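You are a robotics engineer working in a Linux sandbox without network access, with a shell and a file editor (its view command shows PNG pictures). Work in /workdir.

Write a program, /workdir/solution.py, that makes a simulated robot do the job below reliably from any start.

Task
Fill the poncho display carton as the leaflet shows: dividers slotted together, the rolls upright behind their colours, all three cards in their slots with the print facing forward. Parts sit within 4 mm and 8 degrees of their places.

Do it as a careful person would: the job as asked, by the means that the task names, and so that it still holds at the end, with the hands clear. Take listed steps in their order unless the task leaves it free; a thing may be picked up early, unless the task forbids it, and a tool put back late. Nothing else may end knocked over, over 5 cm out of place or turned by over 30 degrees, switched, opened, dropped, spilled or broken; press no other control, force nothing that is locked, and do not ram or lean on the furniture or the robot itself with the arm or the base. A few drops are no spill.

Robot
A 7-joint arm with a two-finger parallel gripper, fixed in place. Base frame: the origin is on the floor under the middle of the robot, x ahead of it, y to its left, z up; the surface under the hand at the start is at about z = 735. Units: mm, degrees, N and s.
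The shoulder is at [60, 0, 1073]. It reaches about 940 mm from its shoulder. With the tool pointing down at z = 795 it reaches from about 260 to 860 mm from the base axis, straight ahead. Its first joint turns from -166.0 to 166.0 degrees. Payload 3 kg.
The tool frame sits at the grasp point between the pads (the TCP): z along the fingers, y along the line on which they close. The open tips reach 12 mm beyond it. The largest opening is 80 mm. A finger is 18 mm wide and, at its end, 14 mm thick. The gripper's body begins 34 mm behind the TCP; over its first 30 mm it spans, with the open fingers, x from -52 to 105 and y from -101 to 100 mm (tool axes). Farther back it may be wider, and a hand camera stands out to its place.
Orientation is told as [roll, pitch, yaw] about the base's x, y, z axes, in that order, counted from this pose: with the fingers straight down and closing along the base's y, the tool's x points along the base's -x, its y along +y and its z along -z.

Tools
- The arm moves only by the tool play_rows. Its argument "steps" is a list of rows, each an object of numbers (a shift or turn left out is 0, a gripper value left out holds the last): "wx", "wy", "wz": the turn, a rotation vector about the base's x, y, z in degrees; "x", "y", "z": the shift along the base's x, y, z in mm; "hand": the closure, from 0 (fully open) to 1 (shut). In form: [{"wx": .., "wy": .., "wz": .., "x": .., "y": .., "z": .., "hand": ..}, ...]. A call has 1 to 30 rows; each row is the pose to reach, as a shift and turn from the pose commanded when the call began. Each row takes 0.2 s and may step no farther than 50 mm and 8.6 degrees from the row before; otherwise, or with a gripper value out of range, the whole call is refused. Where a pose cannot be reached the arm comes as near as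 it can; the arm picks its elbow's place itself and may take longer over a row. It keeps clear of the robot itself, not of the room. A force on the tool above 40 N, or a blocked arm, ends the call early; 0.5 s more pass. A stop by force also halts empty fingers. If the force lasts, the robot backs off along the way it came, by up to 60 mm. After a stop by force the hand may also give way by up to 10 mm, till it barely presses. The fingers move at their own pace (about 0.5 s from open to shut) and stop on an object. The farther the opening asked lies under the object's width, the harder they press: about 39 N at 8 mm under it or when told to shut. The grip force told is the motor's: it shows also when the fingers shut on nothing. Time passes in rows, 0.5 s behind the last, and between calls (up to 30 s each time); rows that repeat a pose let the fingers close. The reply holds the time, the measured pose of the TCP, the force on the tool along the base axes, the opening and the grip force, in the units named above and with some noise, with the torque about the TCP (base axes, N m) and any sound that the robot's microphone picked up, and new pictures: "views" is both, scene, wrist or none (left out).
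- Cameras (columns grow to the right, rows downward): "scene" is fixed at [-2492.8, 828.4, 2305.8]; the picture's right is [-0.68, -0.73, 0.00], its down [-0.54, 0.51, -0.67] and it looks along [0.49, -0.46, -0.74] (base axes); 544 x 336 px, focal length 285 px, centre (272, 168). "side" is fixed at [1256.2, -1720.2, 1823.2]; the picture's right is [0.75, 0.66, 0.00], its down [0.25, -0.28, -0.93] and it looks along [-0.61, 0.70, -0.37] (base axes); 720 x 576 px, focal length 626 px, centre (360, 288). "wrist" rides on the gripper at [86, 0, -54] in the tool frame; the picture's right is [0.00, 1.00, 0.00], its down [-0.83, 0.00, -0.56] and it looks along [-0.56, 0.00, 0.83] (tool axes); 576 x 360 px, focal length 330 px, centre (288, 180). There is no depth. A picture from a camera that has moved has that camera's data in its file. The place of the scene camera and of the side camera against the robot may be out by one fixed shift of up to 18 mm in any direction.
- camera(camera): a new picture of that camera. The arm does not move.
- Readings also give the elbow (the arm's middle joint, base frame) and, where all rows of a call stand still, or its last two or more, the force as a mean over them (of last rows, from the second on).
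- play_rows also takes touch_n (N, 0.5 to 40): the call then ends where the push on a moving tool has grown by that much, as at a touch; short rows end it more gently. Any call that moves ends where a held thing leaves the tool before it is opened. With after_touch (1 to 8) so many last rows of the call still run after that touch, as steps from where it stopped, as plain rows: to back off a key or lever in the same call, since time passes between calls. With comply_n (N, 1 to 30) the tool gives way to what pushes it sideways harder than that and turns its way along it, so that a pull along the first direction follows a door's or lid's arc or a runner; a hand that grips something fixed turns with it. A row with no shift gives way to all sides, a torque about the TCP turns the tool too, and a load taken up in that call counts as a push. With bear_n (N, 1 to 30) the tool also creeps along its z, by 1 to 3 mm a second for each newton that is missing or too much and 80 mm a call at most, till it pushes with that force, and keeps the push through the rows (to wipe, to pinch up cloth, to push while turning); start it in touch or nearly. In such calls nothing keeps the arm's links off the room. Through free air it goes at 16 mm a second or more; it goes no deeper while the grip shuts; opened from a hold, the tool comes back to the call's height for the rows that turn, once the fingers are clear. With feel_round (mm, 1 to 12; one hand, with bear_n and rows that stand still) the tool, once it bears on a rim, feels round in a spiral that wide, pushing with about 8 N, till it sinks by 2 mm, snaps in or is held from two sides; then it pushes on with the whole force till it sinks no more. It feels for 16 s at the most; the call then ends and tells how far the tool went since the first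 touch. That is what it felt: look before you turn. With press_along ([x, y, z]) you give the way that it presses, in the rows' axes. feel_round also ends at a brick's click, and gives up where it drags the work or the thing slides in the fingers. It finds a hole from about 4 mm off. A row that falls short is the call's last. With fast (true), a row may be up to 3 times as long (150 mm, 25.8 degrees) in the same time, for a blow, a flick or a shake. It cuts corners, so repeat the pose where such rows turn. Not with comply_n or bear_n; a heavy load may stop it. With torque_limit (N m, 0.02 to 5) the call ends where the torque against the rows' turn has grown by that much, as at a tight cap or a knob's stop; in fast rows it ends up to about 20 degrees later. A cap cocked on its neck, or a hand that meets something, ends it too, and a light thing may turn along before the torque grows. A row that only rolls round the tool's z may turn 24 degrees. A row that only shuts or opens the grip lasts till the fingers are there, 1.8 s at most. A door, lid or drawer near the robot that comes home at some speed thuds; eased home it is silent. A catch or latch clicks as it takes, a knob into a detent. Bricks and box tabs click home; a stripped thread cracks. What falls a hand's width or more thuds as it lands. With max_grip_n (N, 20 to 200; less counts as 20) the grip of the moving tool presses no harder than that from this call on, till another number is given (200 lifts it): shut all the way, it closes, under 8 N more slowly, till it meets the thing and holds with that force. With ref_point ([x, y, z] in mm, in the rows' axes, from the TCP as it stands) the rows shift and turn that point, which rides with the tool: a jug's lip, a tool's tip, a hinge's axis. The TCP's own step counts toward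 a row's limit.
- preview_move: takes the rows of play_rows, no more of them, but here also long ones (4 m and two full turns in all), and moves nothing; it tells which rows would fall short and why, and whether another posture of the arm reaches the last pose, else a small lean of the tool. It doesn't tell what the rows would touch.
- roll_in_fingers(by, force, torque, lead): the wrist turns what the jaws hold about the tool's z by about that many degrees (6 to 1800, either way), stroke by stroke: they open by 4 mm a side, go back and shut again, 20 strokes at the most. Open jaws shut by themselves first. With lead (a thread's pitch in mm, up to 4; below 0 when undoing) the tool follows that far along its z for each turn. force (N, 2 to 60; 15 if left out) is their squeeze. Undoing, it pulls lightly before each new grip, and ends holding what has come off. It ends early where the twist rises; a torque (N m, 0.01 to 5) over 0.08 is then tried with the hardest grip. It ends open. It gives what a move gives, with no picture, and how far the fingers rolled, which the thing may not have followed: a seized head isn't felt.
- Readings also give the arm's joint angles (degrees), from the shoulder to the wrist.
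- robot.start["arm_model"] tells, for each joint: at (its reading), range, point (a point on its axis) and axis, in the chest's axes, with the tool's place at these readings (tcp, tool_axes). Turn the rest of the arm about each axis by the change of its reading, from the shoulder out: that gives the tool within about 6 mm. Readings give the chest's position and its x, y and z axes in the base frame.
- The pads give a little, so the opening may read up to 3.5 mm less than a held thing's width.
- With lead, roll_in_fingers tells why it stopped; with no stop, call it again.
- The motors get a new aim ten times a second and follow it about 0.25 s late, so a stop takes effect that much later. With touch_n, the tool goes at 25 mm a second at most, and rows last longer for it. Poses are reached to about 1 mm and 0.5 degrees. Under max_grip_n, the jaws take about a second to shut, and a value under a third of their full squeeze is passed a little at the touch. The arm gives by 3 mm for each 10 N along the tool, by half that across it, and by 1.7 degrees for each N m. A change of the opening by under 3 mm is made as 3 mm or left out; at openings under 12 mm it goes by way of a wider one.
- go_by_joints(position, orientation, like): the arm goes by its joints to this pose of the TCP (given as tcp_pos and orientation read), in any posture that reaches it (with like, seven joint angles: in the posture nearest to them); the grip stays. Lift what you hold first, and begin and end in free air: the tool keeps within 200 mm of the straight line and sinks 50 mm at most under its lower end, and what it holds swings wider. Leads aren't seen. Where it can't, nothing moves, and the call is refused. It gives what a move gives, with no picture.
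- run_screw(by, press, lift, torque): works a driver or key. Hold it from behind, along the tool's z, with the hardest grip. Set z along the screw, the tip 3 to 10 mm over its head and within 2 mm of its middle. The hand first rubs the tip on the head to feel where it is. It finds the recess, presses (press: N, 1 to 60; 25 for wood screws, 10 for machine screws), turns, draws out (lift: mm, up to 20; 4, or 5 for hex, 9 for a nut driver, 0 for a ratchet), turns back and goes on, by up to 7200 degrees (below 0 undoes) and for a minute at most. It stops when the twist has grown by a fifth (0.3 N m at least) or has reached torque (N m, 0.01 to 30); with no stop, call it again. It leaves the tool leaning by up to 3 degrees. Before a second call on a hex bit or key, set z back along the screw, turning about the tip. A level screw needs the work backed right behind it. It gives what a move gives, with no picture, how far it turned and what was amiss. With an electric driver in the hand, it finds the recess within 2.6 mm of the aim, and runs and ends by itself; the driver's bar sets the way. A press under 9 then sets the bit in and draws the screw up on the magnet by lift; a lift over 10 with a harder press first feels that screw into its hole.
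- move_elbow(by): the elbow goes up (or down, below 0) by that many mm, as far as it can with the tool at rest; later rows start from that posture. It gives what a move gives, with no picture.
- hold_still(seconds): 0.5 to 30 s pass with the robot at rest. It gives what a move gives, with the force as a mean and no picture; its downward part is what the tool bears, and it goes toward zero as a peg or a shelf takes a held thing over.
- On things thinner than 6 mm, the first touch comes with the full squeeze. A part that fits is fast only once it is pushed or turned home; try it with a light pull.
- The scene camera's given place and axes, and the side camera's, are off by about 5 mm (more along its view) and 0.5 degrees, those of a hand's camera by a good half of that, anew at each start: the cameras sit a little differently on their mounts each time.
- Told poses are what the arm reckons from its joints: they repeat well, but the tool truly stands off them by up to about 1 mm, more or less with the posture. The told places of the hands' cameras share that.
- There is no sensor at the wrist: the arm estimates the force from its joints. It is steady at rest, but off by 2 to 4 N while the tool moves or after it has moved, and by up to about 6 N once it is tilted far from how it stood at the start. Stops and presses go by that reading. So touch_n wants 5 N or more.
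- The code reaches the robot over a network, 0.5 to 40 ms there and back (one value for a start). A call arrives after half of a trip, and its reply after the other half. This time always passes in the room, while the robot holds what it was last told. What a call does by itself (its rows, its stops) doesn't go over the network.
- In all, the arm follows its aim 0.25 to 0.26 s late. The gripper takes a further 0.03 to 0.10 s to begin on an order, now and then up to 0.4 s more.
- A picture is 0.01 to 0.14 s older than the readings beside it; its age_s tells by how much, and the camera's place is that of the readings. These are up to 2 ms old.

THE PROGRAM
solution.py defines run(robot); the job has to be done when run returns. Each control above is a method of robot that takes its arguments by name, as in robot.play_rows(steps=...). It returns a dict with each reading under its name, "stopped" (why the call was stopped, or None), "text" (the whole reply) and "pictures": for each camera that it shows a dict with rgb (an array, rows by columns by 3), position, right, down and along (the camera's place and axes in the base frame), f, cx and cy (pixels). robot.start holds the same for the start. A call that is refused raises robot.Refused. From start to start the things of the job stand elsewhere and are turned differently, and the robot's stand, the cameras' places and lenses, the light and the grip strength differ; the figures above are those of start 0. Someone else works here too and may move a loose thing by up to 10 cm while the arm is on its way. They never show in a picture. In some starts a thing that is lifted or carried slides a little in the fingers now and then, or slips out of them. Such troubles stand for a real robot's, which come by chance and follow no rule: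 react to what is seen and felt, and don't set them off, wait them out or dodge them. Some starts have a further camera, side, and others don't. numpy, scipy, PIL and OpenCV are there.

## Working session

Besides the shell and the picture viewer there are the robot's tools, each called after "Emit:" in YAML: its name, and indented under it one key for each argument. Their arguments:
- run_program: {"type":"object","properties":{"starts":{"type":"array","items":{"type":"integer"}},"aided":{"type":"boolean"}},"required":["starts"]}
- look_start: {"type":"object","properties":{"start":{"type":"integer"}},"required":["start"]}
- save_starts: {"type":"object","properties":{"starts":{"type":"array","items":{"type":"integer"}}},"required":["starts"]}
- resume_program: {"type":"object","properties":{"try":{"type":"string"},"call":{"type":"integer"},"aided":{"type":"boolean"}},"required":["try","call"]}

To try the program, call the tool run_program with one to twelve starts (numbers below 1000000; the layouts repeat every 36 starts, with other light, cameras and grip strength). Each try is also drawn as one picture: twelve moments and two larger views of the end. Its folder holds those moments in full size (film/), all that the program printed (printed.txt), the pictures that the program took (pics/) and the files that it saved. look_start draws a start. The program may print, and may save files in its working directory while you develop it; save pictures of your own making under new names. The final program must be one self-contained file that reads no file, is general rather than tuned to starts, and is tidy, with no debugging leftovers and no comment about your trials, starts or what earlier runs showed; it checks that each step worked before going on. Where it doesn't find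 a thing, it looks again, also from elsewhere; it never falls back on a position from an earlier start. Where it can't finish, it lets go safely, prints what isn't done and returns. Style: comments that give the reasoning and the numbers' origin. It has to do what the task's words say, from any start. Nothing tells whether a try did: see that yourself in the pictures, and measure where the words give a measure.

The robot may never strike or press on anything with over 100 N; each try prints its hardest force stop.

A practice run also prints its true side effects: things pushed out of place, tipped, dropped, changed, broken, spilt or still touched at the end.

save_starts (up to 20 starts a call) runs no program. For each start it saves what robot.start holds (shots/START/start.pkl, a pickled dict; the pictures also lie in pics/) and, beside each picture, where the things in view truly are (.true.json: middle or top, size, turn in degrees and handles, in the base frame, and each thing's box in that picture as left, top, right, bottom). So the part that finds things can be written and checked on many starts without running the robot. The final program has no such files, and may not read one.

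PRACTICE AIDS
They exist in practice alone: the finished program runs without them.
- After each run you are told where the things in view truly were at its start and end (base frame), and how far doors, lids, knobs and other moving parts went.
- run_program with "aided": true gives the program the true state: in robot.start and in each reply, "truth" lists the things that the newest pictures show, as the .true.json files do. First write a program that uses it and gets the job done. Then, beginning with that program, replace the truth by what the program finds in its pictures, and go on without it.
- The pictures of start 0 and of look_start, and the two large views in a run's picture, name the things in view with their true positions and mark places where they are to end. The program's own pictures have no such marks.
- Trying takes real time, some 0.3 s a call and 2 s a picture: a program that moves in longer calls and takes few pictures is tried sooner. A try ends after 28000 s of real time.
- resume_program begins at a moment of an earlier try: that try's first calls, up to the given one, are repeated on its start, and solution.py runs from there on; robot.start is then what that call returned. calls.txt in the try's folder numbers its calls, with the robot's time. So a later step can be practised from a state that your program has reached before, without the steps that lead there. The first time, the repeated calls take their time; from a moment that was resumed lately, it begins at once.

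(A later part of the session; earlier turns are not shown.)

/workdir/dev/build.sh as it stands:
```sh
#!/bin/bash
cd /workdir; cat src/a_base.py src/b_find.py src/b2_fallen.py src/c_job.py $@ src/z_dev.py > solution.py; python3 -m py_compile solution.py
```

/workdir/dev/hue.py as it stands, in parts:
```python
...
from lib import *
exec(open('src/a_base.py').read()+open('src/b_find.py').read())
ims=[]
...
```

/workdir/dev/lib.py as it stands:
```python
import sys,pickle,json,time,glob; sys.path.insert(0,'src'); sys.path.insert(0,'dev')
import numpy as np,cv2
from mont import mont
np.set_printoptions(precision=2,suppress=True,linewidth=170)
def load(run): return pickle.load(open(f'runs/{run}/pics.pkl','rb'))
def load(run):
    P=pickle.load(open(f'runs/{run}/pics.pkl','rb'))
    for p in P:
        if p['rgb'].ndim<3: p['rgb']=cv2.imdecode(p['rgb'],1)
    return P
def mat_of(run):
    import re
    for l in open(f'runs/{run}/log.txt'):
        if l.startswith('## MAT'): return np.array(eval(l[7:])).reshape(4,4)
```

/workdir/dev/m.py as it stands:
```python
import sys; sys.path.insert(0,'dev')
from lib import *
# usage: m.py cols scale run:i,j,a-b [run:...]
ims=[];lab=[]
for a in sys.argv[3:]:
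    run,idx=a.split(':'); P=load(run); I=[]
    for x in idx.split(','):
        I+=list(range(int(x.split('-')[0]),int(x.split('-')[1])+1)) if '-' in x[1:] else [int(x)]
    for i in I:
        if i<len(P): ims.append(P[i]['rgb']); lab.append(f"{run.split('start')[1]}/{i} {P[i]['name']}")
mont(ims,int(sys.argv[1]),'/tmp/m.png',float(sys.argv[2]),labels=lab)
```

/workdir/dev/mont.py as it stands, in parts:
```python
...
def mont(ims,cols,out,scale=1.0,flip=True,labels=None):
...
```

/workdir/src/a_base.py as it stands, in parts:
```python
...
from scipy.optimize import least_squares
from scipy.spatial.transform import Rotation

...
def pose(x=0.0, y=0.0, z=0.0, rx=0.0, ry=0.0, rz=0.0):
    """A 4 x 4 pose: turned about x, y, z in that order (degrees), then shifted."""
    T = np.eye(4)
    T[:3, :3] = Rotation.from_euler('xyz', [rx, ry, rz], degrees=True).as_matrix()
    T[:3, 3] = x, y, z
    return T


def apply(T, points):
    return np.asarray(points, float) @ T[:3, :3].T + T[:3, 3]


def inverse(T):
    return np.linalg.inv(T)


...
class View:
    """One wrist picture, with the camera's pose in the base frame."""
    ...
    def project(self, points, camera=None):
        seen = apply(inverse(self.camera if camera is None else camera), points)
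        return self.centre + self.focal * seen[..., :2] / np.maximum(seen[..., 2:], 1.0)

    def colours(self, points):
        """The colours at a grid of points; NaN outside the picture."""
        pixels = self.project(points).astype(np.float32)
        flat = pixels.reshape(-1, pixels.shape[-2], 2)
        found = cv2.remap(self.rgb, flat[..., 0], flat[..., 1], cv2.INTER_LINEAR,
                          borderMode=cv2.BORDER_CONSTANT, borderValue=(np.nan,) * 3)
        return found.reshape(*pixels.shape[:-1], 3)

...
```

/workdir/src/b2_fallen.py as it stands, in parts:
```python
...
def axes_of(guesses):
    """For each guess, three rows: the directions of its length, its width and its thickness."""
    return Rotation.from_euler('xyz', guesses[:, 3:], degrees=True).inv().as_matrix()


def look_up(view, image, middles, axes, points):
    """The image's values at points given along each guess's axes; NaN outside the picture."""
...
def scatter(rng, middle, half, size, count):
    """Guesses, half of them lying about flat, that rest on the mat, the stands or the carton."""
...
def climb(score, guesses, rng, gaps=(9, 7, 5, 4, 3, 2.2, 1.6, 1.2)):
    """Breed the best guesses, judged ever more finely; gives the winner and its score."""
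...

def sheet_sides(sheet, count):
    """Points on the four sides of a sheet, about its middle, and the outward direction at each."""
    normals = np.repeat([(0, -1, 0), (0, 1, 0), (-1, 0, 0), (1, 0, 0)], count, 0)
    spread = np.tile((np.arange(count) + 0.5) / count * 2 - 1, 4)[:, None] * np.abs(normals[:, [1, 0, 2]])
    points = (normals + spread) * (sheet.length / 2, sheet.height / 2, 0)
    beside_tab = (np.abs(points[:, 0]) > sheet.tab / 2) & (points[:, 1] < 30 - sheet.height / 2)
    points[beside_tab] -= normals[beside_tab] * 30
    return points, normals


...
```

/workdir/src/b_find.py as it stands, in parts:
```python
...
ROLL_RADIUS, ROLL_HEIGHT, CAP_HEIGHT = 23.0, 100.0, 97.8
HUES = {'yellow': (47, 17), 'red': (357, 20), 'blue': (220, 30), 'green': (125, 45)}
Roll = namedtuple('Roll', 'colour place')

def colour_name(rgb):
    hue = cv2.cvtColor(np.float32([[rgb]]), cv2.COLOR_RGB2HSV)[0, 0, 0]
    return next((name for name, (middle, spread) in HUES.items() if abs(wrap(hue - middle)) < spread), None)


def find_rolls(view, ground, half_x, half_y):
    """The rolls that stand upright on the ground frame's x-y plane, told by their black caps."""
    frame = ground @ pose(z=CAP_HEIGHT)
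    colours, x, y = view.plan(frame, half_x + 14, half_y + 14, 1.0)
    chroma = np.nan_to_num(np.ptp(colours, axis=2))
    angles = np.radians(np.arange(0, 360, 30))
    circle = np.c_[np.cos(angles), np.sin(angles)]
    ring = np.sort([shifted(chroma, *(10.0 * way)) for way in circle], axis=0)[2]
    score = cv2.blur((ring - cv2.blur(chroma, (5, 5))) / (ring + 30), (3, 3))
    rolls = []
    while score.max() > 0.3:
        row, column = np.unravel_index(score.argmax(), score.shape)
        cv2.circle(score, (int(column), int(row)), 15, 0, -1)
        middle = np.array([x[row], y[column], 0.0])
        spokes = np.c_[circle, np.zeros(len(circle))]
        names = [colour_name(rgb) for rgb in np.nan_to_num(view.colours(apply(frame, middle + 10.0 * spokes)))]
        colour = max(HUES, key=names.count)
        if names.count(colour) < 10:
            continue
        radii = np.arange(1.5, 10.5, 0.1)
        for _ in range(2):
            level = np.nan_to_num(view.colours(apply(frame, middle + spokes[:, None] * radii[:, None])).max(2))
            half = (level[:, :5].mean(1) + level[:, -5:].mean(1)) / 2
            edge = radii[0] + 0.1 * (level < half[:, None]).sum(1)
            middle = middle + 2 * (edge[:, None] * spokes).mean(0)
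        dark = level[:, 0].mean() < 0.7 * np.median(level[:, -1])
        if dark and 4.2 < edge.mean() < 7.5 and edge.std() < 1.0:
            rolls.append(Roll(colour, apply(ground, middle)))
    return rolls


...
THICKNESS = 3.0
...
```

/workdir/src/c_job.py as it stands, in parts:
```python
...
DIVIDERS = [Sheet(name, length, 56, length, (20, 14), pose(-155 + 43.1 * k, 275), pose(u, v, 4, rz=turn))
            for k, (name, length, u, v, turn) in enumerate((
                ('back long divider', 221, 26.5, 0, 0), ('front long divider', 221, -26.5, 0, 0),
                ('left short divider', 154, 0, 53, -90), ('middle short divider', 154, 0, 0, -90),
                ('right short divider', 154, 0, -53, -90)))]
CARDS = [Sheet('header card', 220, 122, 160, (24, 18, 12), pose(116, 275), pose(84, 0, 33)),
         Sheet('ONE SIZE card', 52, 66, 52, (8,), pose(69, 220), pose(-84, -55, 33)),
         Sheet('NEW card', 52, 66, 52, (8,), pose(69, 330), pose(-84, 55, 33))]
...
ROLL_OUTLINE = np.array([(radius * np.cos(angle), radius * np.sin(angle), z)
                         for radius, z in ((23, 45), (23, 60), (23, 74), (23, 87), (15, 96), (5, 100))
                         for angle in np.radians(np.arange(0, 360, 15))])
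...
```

View /tmp/m.png

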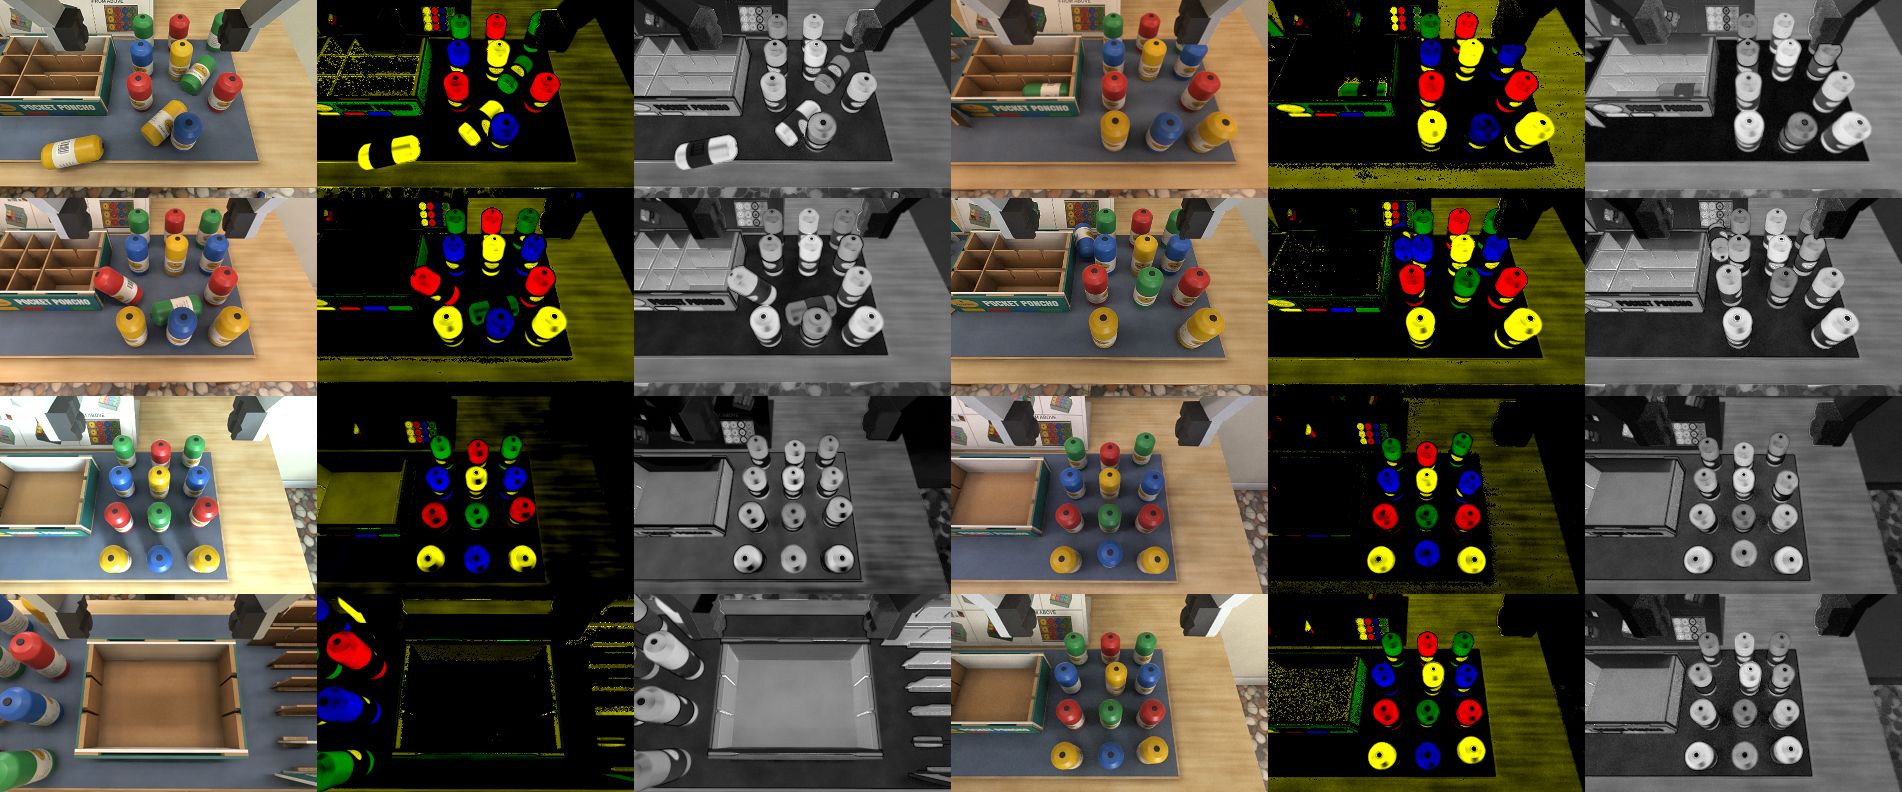

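```bash
cd /workdir; python3 - <<'E'
import re
s=open('src/b_find.py').read()
s=s.replace("Roll = namedtuple('Roll', 'colour place')","Roll = namedtuple('Roll', 'colour place tint')")
s=s.replace('''        names = [colour_name(rgb) for rgb in np.nan_to_num(view.colours(apply(frame, middle + 10.0 * spokes)))]
''','''        round_cap = np.nan_to_num(view.colours(apply(frame, middle + 10.0 * spokes)))
        names = [colour_name(rgb) for rgb in round_cap]
''')
s=s.replace("rolls.append(Roll(colour, apply(ground, middle)))","rolls.append(Roll(colour, apply(ground, middle), np.median(tint_of(round_cap), 0)))")
s=s.replace('''def find_rolls(''','''def tint_of(rgb):
    """A colour without its brightness."""
    level = np.log(rgb + 10)
    return level - level.mean(-1, keepdims=True)


def find_rolls(''')
open('src/b_find.py','w').write(s)
E
cat > src/b3_roll.py <<'E'


def roll_patches(gap):
    """Patches of points (along, across, toward the camera) on a roll and round it, each with the share of colour due."""
    def skin(heights, inset=gap):
        return [(z - 50, (ROLL_RADIUS - inset) * np.sin(angle), (ROLL_RADIUS - inset) * np.cos(angle))
                for z in heights for angle in np.radians((-90, -45, 0, 45, 90))]

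    round_it = [(z - 50, side * (ROLL_RADIUS + gap), 0) for z in (10, 68, 80) for side in (-1, 1)]
    ends = [(-50 - gap, 0, 23 + gap), (-50 - gap, 0, -23 - gap), (50 + gap, 0, 0)]
    return skin((2 + gap, 20 - gap)), skin((62 + gap, 87 - gap)), skin((22 + gap, 60 - gap), 0), round_it + ends


def roll_score(views, tint, standing):
    masks = []
    for view in views:
        mask = np.float32(2 - 3.5 * np.linalg.norm(tint_of(view.rgb) - tint, axis=2) / np.linalg.norm(tint)).clip(0, 1)
        for place in standing:
            cv2.fillConvexPoly(mask, cv2.convexHull(np.int32(view.project(place + 1.05 * ROLL_OUTLINE))), np.nan)
        masks.append(mask)

    def score(guesses, gap):
        patches = roll_patches(gap)
        member = np.repeat(np.eye(4), [len(patch) for patch in patches], 0)
        middles, along = guesses[:, :3], axes_of(guesses)[:, 0]
        right, seen = 0.0, 4.0
        for view, mask in zip(views, masks):
            across = np.cross(view.camera[:3, 3] - middles, along)
            across /= np.linalg.norm(across, axis=1, keepdims=True)
            found = look_up(view, mask, middles, np.stack([along, across, np.cross(along, across)], 1), np.vstack(patches))
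            right = right + np.nan_to_num(np.abs(found - member[:, 2:].sum(1))) @ member
            seen = seen + np.isfinite(found) @ member
        return (right / seen).prod(1)
    return score
E
python3 - <<'E'
s=open('/workdir/src/c_job.py').read()
s=s.replace('''for radius, z in ((23, 45), (23, 60), (23, 74), (23, 87), (15, 96), (5, 100))''','''for radius, z in (*((23, z) for z in (0, 15, 30, 45, 60, 74, 87)), (15, 96), (5, 100))''')
open('/workdir/src/c_job.py','w').write(s)
E
cat > dev/fallr.py <<'E'
import sys,time; sys.path.insert(0,'dev')
from lib import *
exec(''.join(open('src/'+f).read() for f in ('a_base.py','b_find.py','b2_fallen.py','b3_roll.py','c_job.py')))
def log(*a): pass
cases=[(100,33,'yellow'),(100,41,'green'),(100,41,'yellow'),(103,36,'green'),(104,49,'green'),(104,49,'red'),(106,39,'blue'),(106,39,'red')]
ims=[];lab=[]
for s,i,col in cases:
    run=f'015_start{s}'; P=load(run); M=mat_of(run)
    V=[View(p,p['tool'],p['mount']) for p in P[i:i+4]]
    rolls=[]
    for v in V:
        for r in find_rolls(v,M@pose(-20,-130),260,380):
            if not any(np.linalg.norm(r.place-o.place)<30 for o in rolls): rolls.append(r)
    tint=np.median([r.tint for r in rolls if r.colour==col],0)
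    rng=np.random.default_rng(0); t=time.time()
    g=scatter(rng,apply(M,(-40,-220,21)),220,np.array([60,0]),60000)
    sc=roll_score(V,tint,[r.place for r in rolls])
    G,S=climb(sc,g,rng)
    print(s,col,len(rolls),apply(inverse(M),G[0,:3]),axes_of(G[:1])[0,0]@M[:3,:3],S[:3].round(2),round(time.time()-t),flush=True)
    for v in V:
        im=v.rgb.astype(np.uint8).copy(); A=axes_of(G[:1])[0]
        for z in (0,21,61,87,100):
            R=23 if z<99 else 6
            c=np.array([(z-50,R*np.cos(a),R*np.sin(a)) for a in np.linspace(0,6.28,24)])
            cv2.polylines(im,[(v.project(G[0,:3]+c@A)*8).astype(np.int32)],True,(255,0,255),1,cv2.LINE_AA,3)
        c=np.clip(v.project(G[:1,:3])[0].astype(int),(80,80),(496,280))
        ims.append(im[c[1]-80:c[1]+80,c[0]-80:c[0]+80]); lab.append(str(s))
mont(ims,8,'/tmp/m.png',1.3,labels=lab)
E
python3 dev/fallr.py
```

```text
100 yellow 11 [-106.54 -226.42   42.36] [ 0.55 -0.53  0.65] [0.15 0.15 0.15] 2
100 green 8 [   8.49 -318.33   20.13] [ 0.8  -0.59  0.1 ] [0.31 0.31 0.31] 2
100 yellow 8 [-110.63 -241.3    20.04] [ 0.69 -0.71  0.13] [0.24 0.24 0.24] 2
103 green 10 [-50.03 -51.27  19.62] [-0.03  1.    0.01] [0.08 0.08 0.08] 2
104 green 10 [ -99.25 -267.4    22.49] [-0.25  0.95  0.16] [0.24 0.24 0.24] 2
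104 red 10 [ -60.15 -154.88   48.04] [0.01 0.54 0.84] [0.25 0.25 0.25] 2
106 blue 11 [  90.99 -135.91   18.5 ] [-0.96 -0.27  0.1 ] [0.18 0.18 0.18] 2
106 red 11 [ 155.29 -106.36   55.39] [-0.79 -0.16  0.59] [0.06 0.04 0.04] 2
```

View /tmp/m.png

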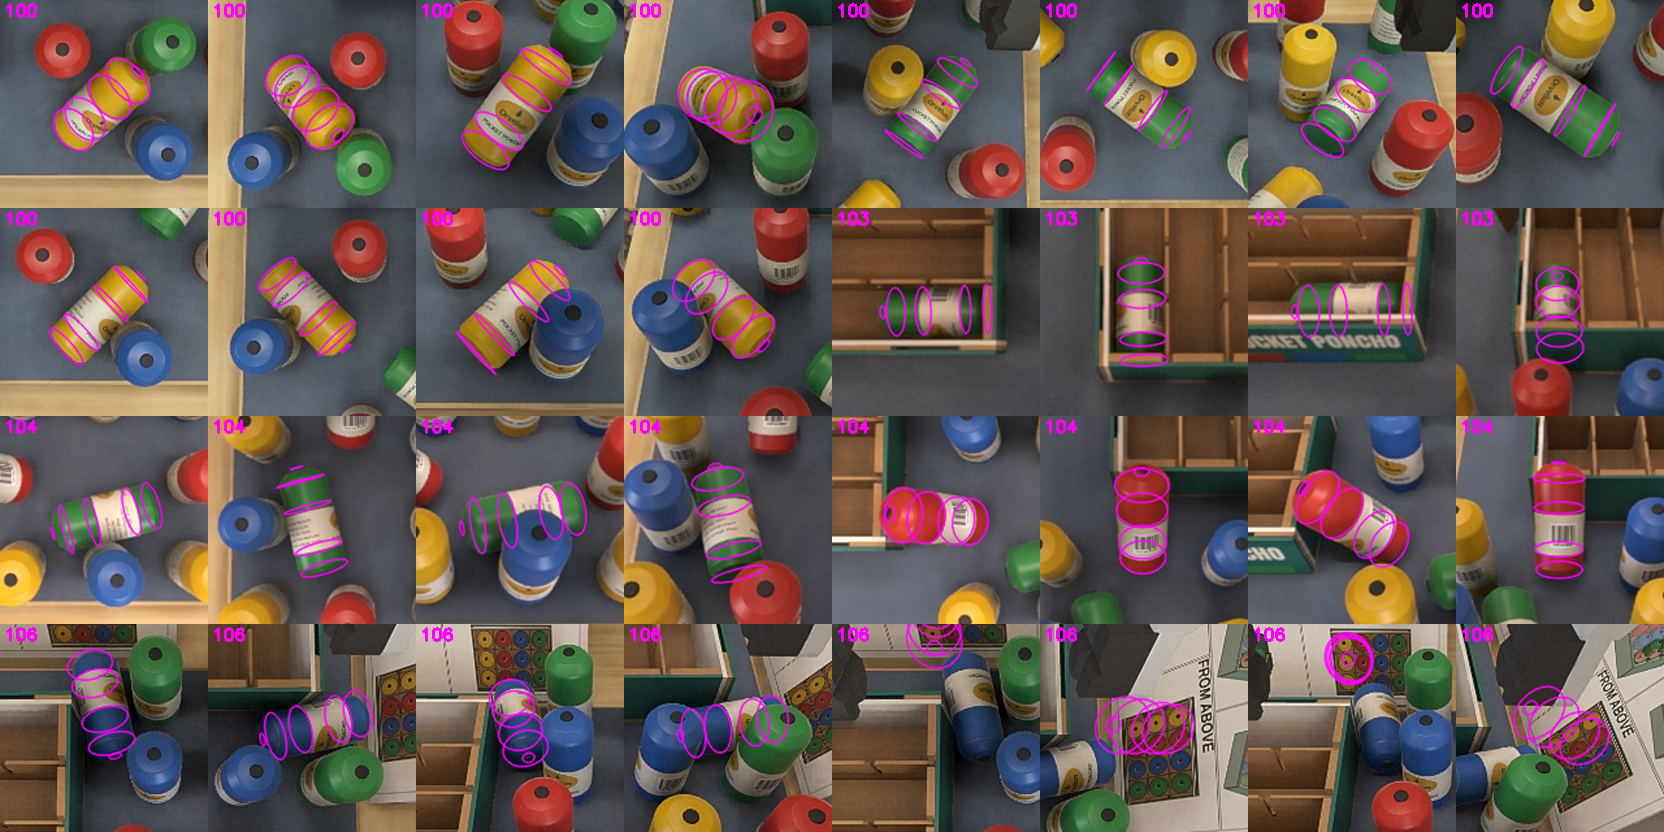

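```bash
cd /workdir; python3 - <<'E'
s=open('src/b_find.py').read()
s=s.replace('''    level = np.log(rgb + 10)
    return level - level.mean(-1, keepdims=True)
''','''    level = rgb.mean(-1, keepdims=True)
    return (rgb - level) / (level + 3)
''')
open('src/b_find.py','w').write(s)
s=open('src/b3_roll.py').read()
s=s.replace("skin((2 + gap, 20 - gap)), skin((62 + gap, 87 - gap)), skin((22 + gap, 60 - gap), 0)","skin((1 + gap, 18 - gap)), skin((59 + gap, 87 - gap)), skin((19 + gap, 57 - gap), 0)")
s=s.replace("2 - 3.5 * np","2.4 - 4 * np")
s=s.replace("(-90, -45, 0, 45, 90)","(-80, -40, 0, 40, 80)")
open('src/b3_roll.py','w').write(s)
s=open('dev/fallr.py').read()
s=s.replace("G,S=climb(sc,g,rng)","G,S=climb(sc,g,rng,(9,7,5,4,3,2.2))")
s=s.replace("im=v.rgb.astype(np.uint8).copy();","im=v.rgb.astype(np.uint8).copy(); im=(np.repeat((2.4-4*np.linalg.norm(tint_of(v.rgb)-tint,axis=2)/np.linalg.norm(tint)).clip(0,1)[...,None],3,2)*255).astype(np.uint8) if len(sys.argv)>1 else im;")
open('dev/fallr.py','w').write(s)
E
python3 dev/fallr.py m
```

```text
100 yellow 11 [-106.68 -226.48   41.8 ] [ 0.59 -0.56  0.58] [0.39 0.39 0.39] 2
100 green 8 [   9.27 -319.87   21.75] [ 0.8  -0.6   0.04] [0.51 0.51 0.5 ] 2
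100 yellow 8 [-109.26 -241.72   22.03] [ 0.71 -0.71  0.04] [0.51 0.51 0.51] 2
103 green 10 [-51.01 -48.85  22.6 ] [-0.01  1.    0.02] [0.2 0.2 0.2] 2
104 green 10 [ -98.82 -265.89   22.84] [-0.23  0.97  0.03] [0.4 0.4 0.4] 2
104 red 10 [ -60.59 -155.81   49.75] [0.01 0.57 0.82] [0.48 0.47 0.46] 2
106 blue 11 [  87.89 -139.37   23.76] [-0.98 -0.17  0.02] [0.34 0.34 0.34] 2
106 red 11 [ 152.78 -131.29   59.92] [-0.69 -0.39  0.61] [0.07 0.06 0.06] 2
```

View /tmp/m.png

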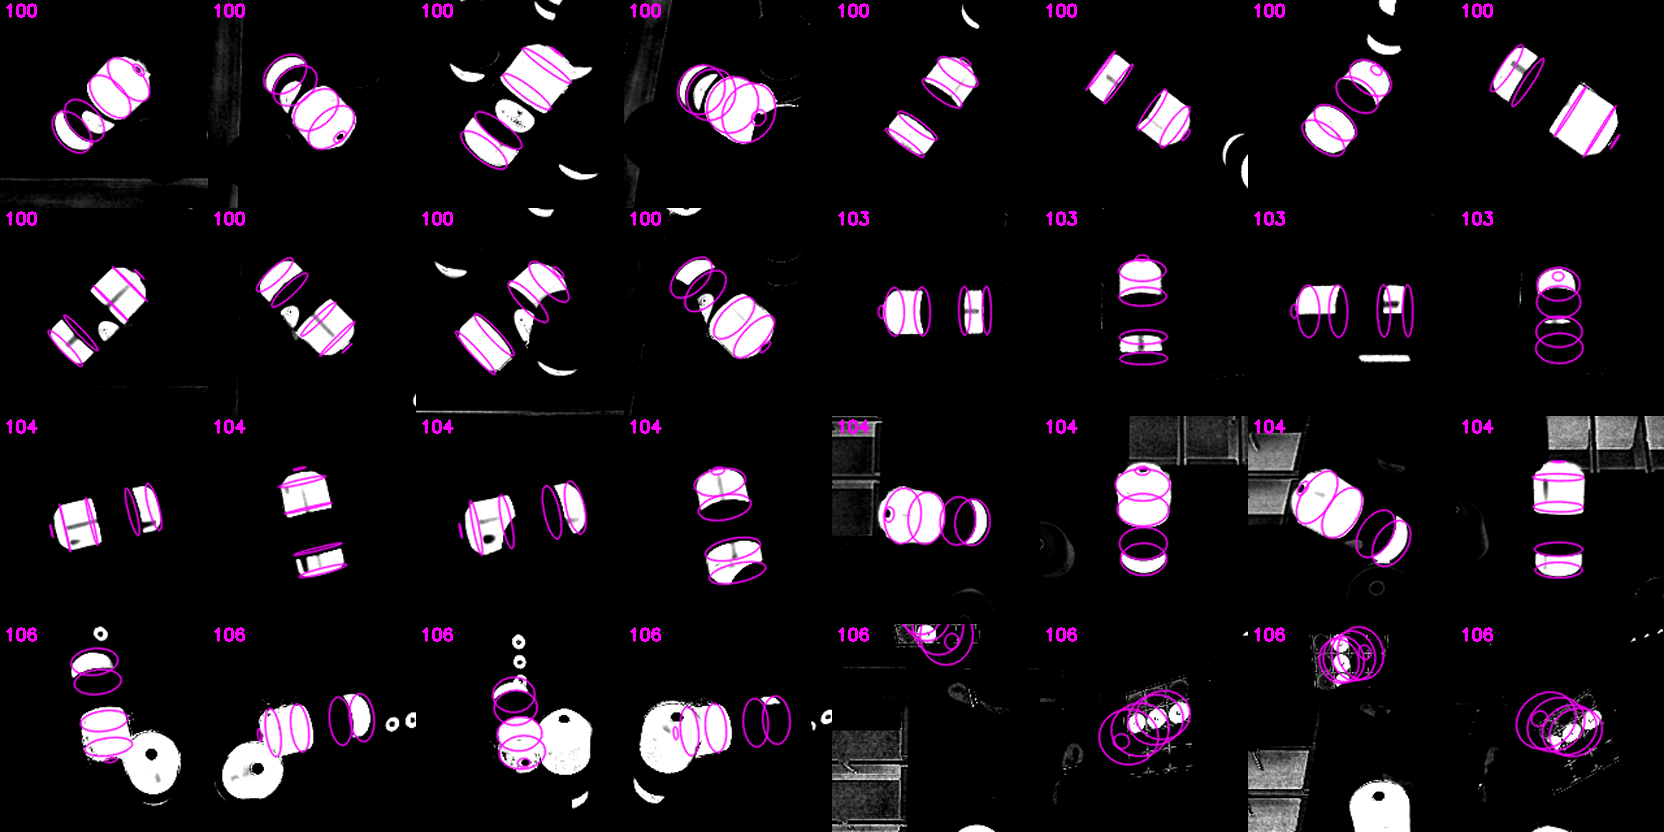

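```bash
cd /workdir; python3 dev/m.py 4 0.7 019_start112:41,43 019_start113:41,43 019_start114:33,35 019_start115:31,33 019_start116:37,39 019_start117:27,29 019_start118:38,40 019_start119:38,40 019_start115:38,40 015_start102:52,53 015_start104:55,56
```

```text
(no output)
```

View /tmp/m.png

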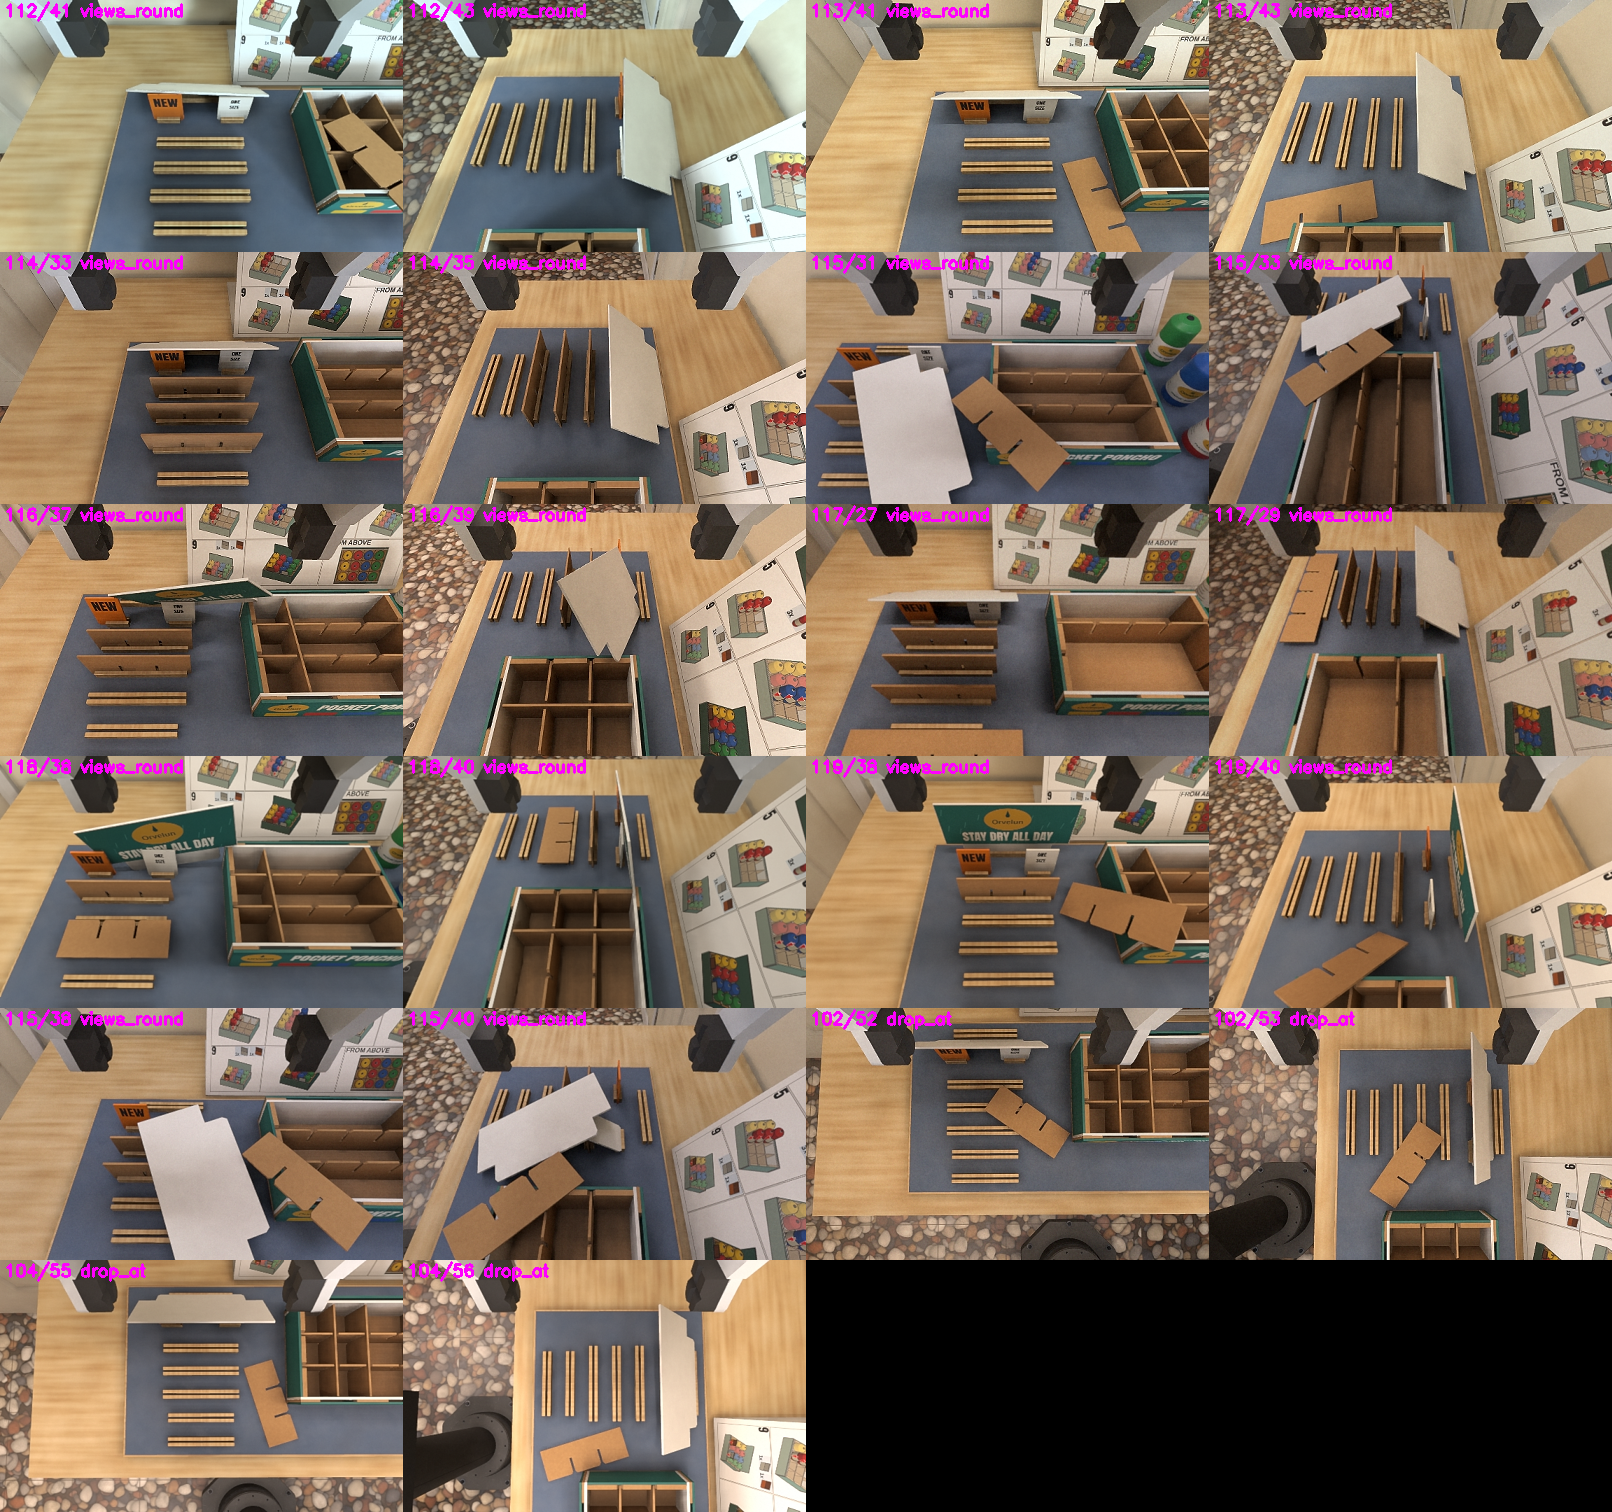

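```bash
cd /workdir; python3 dev/m.py 3 1.0 019_start119:11,38 019_start113:11,12,38 019_start113:45-52; grep -n "PIC" runs/019_start113/log.txt | awk '{print $3, $NF}' | tr '\n' ';' | cut -c1-1500
```

```text
calibrate/find_carton/look 0;calibrate/look_at/look 1;calibrate/look_at/look 2;calibrate/look_at/look 3;calibrate/look_at/look 4;calibrate/look_at/look 5;calibrate/look_at/look 6;calibrate/look_at/look 7;calibrate/look_at/look 8;find_mat/look_at/look 9;survey_rolls/look_at/look 10;fit/fit_sheet/see_sheet/look_at/look 11;fit/fit_sheet/take_sheet/look 12;fit/fit_sheet/insert_sheet/check_carton/look_at/look 13;fit/fit_sheet/insert_sheet/enter_slot/look 14;fit/fit_sheet/insert_sheet/enter_slot/look 15;fit/fit_sheet/see_sheet/look_at/look 16;fit/fit_sheet/take_sheet/look 17;fit/fit_sheet/insert_sheet/check_carton/look_at/look 18;fit/fit_sheet/insert_sheet/enter_slot/look 19;fit/fit_sheet/insert_sheet/enter_slot/look 20;fit/fit_sheet/see_sheet/look_at/look 21;fit/fit_sheet/take_sheet/look 22;fit/fit_sheet/insert_sheet/check_carton/look_at/look 23;fit/fit_sheet/insert_sheet/enter_slot/look 24;fit/fit_sheet/insert_sheet/enter_slot/look 25;fit/fit_sheet/see_sheet/look_at/look 26;fit/fit_sheet/take_sheet/look 27;fit/fit_sheet/insert_sheet/check_carton/look_at/look 28;fit/fit_sheet/insert_sheet/enter_slot/look 29;fit/fit_sheet/insert_sheet/enter_slot/look 30;see_sheet/look_at/look 31;take_sheet/look 32;views_round/look 33;views_round/look 34;views_round/look 35;views_round/look 36;views_round/look 37;see_sheet/look_at/look 38;take_sheet/look 39;views_round/look 40;views_round/look 41;views_round/look 42;views_round/look 43;views_round/look 44;see_sheet/look_at/look 45;see_sheet/look_at/
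```

View /tmp/m.png

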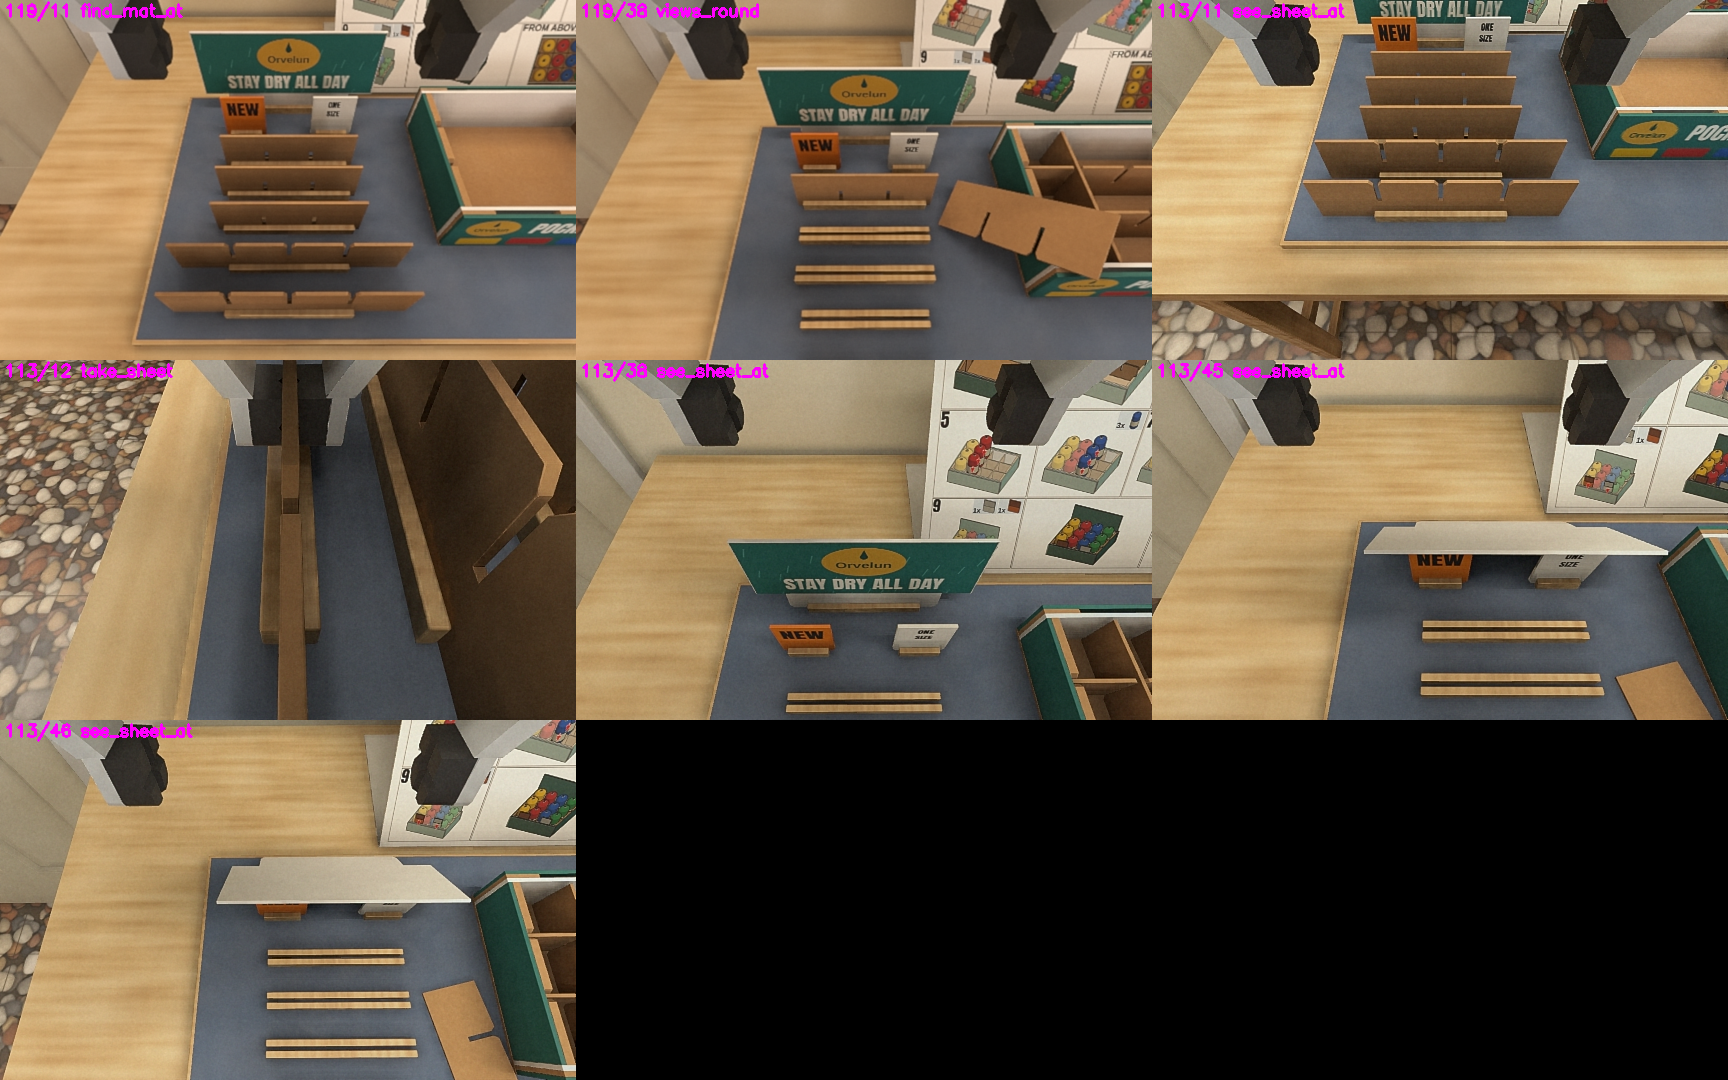

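```bash
cd /workdir; python3 - <<'E'
s=open('src/b2_fallen.py').read()
s=s[:s.index('def sheet_sides')]
s+='''def likeness(view, tint):
    """How well each pixel's tint agrees, from 0 to 1."""
    off = np.linalg.norm(tint_of(view.rgb) - tint, axis=2) / max(np.linalg.norm(tint), 0.3)
    return np.float32(2.4 - 4 * off).clip(0, 1)


def sheet_score(views, sheet, tints, known):
    images = [np.dstack([np.log(view.rgb + 10), np.max([likeness(view, tint) for tint in tints], 0)]) for view in views]
    half = np.array([sheet.length, sheet.height]) / 2
    face = np.array([(x * sheet.tab / 2, y * half[1], 0) for x in (-0.8, -0.4, 0, 0.4, 0.8) for y in (-0.6, 0, 0.6)])
    known = cKDTree(known)

    def score(guesses, gap):
        middles, axes = guesses[:, :3], axes_of(guesses)
        count = 4 if gap > 6 else 8
        spread = (np.arange(count) + 0.5) / count * 2 - 1
        total = 1.0
        for out, way in ((1, -1), (1, 1), (0, -1), (0, 1)):
            along, outward, length = axes[:, 1 - out], way * axes[:, out], half[1 - out]
            centres = middles + half[out] * outward
            if sheet.tab < sheet.length and (out, way) == (1, -1):
                length = sheet.tab / 2
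            elif sheet.tab < sheet.length and out == 0:
                centres, length = centres + 15 * along, length - 15
            points = [(length * part, step, 0) for step in (-gap, gap) for part in spread]
            found, weights = 0.0, 0.7
            for view, image in zip(views, images):
                across = np.cross(along, view.camera[:3, 3] - centres)
                across /= np.linalg.norm(across, axis=1, keepdims=True)
                opening, thick = (across * outward).sum(1), THICKNESS * np.abs((across * axes[:, 2]).sum(1))
                across *= np.sign(opening)[:, None]
                inner, outer = np.split(look_up(view, image, centres + across * thick[:, None] / 2,
                                                np.stack([along, across, outward], 1), points), 2, 1)
                edge = inner[..., 3] * (np.abs(inner - outer)[..., :3].mean(-1) / 0.2).clip(0, 1)
                weight = ((np.abs(opening) * half[out] + thick) / (3 * gap + 4)).clip(0, 1)
                found = found + weight * np.nan_to_num(edge).mean(1)
                weights = weights + weight * np.isfinite(edge).mean(1)
            total = total * (0.1 + found / weights)
        alike = np.stack([look_up(view, image, middles, axes, face)[..., 3] for view, image in zip(views, images)])
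        alike = np.nansum(alike, (0, 2)) / (np.isfinite(alike).sum((0, 2)) + 1)
        taken = known.query(middles[:, None] + face[1::3] @ axes, distance_upper_bound=3.5)[0] < 3.5
        return total ** 0.25 * alike ** 2 * (1 - taken.mean(1))
    return score
'''
s=s.replace("borderValue=(np.nan,) * 3","borderValue=(np.nan,) * 4")
open('src/b2_fallen.py','w').write(s)
s=open('src/a_base.py').read()
s=s.replace("from scipy.spatial.transform","from scipy.spatial import cKDTree\nfrom scipy.spatial.transform")
open('src/a_base.py','w').write(s)
E
cat > dev/fall3.py <<'E'
import sys,time; sys.path.insert(0,'dev')
from lib import *
exec(''.join(open('src/'+f).read() for f in ('a_base.py','b_find.py','b2_fallen.py','b3_roll.py','c_job.py')))
def log(*a): pass
ALL=DIVIDERS+CARDS
def panel(T,L,H,p=4): return apply(T,[(0,y,z) for y in np.linspace(-L/2,L/2,int(L/p)+1) for z in np.linspace(0,H,int(H/p)+1)])
cases=[('019',111,13,0,0),('019',112,33,4,4),('019',113,33,4,4),('019',115,23,2,2),('019',117,19,1,1),('019',118,30,3,3),('019',119,30,3,3),
('019',112,40,5,4),('019',113,40,5,4),('019',114,32,5,2),('019',115,30,5,2),('019',116,36,5,3),('019',117,26,5,1),('019',118,37,5,3),('019',119,37,5,3),('019',114,25,2,2),
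('015',100,28,3,3),('015',101,18,1,1),('015',103,25,2,2),('015',102,52,5,4),('015',104,55,5,4)]
sel=[int(a) for a in sys.argv[1:]] or range(len(cases))
ims=[];lab=[]
for n in sel:
    r,s,i,k,nd=cases[n]
    run=f'{r}_start{s}'; P=load(run); M=mat_of(run); sheet=ALL[k]
    V=[View(p,p['tool'],p['mount']) for p in P[i:i+(5 if r=='019' else 4)]]
    C=P[i]['bench']
    p=[p for p in P if p['name'].startswith('find_mat')][0]; v0=View(p,p['tool'],p['mount'])
    tints={o.name:np.nanmedian(tint_of(v0.colours(apply(M@o.stand,[(0,y*o.length,z*o.height) for y in np.linspace(-.4,.4,9) for z in (.6,.7,.8,.9)]))),0) for o in ALL}
    T=[tints[sheet.name]]+([tints['ONE SIZE card']] if k>4 else [])
    known=[panel(C@o.seat if j<nd else M@o.stand,o.length,o.height) for j,o in enumerate(ALL) if j!=k]
    known+=[panel(C@pose(u),230,63) for u in (-89,-81,81,89)]+[panel(C@pose(0,v,rz=90),180,63) for v in (-113,113)]
    rng=np.random.default_rng(0); t=time.time()
    g=scatter(rng,apply(M,(-30,170,0)),180,np.array([sheet.length,sheet.height]),80000)
    sc=sheet_score(V,sheet,T,np.vstack(known))
    G,S=climb(sc,g,rng)
    A=axes_of(G[:1])[0]
    far=[j for j in range(len(G)) if np.linalg.norm(G[j,:3]-G[0,:3])>8]
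    print(n,s,k,apply(inverse(M),G[0,:3]),A[0]@M[:3,:3],A[2]@M[:3,:3],S[0].round(2),S[far[0]].round(2) if far else '',round(time.time()-t),flush=True)
    for v in V[1::2]:
        im=v.rgb.astype(np.uint8).copy(); c=np.array([(-1,-1,0),(1,-1,0),(1,1,0),(-1,1,0)])*(sheet.length/2,sheet.height/2,0)
        px=v.project(G[0,:3]+c@A)
        cv2.polylines(im,[(px*8).astype(np.int32)],True,(0,255,255),1,cv2.LINE_AA,3); ims.append(im[:,60:-60]); lab.append(f'{n}:{s}')
mont(ims,6,'/tmp/m.png',0.62,labels=lab)
E
python3 dev/fall3.py
```

```text
0 111 0 [-116.45  207.83   28.51] [ 0.01 -1.   -0.04] [-1.   -0.02  0.06] 0.48 0.48 6
1 112 4 [-46.3   44.89  63.91] [ 0.91  0.42 -0.02] [ 0.03 -0.01  1.  ] 0.88  6
2 113 4 [-88.21 143.93  -0.13] [0.98 0.22 0.  ] [-0.  0.  1.] 0.75 0.66 6
3 115 2 [-59.64  91.21  65.72] [-0.79 -0.62 -0.01] [ 0.   -0.02  1.  ] 0.76 0.64 6
4 117 1 [-141.18  273.73   12.  ] [-0. -1.  0.] [-0.01  0.    1.  ] 0.87  6
5 118 3 [-54.75 275.15  11.58] [-0.  1. -0.] [-0.01  0.    1.  ] 0.89  5
6 119 3 [-31.96 130.06  51.1 ] [ 0.57  0.63 -0.53] [-0.01  0.65  0.76] 0.9 0.7 5
7 112 5 [116.01 277.36  27.75] [0.04 1.   0.01] [ 0.64 -0.03  0.77] 0.86  5
8 113 5 [ 93.82 275.36  40.41] [ 0.  1. -0.] [0.68 0.   0.74] 0.88  6
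9 114 5 [ 92.92 273.37  41.49] [-0.    1.   -0.01] [0.68 0.01 0.74] 0.89  5
10 115 5 [-65.57 215.83  45.79] [0.9  0.31 0.3 ] [-0.32  0.03  0.95] 0.91  6
11 116 5 [ 54.39 197.59  80.85] [-0.31 -0.84  0.44] [-0.85  0.04 -0.53] 0.72 0.48 6
12 117 5 [ 98.25 276.69  38.85] [ 0.    1.   -0.01] [0.64 0.01 0.77] 0.79  6
13 118 5 [ 71.81 131.93  85.96] [ 0.   -0.98  0.2 ] [0.98 0.04 0.17] 0.38 0.37 6
14 119 5 [219.91 153.92  45.41] [ 0.63 -0.77  0.07] [0.72 0.61 0.33] 0.36 0.36 6
15 114 2 [ 20.72 275.42  26.9 ] [-0.    1.    0.03] [ 0.99 -0.    0.14] 0.56 0.48 5
16 100 3 [-3.81 27.55 59.91] [-0.05 -0.99  0.1 ] [0.04 0.09 0.99] 0.63 0.57 4
17 101 1 [35.1  -0.02 26.92] [-0.02  1.    0.06] [0.98 0.   0.22] 0.72 0.64 4
18 103 2 [-3.39 32.56 63.22] [0.01 1.   0.02] [ 0.28 -0.02  0.96] 0.7 0.69 4
19 102 5 [135.48  90.5   86.84] [-0.44 -0.84 -0.32] [ 0.65 -0.55  0.52] 0.42 0.39 4
20 104 5 [ 74.99 274.23  56.24] [-0.01  1.    0.02] [ 0.73 -0.    0.68] 0.63 0.48 4
```

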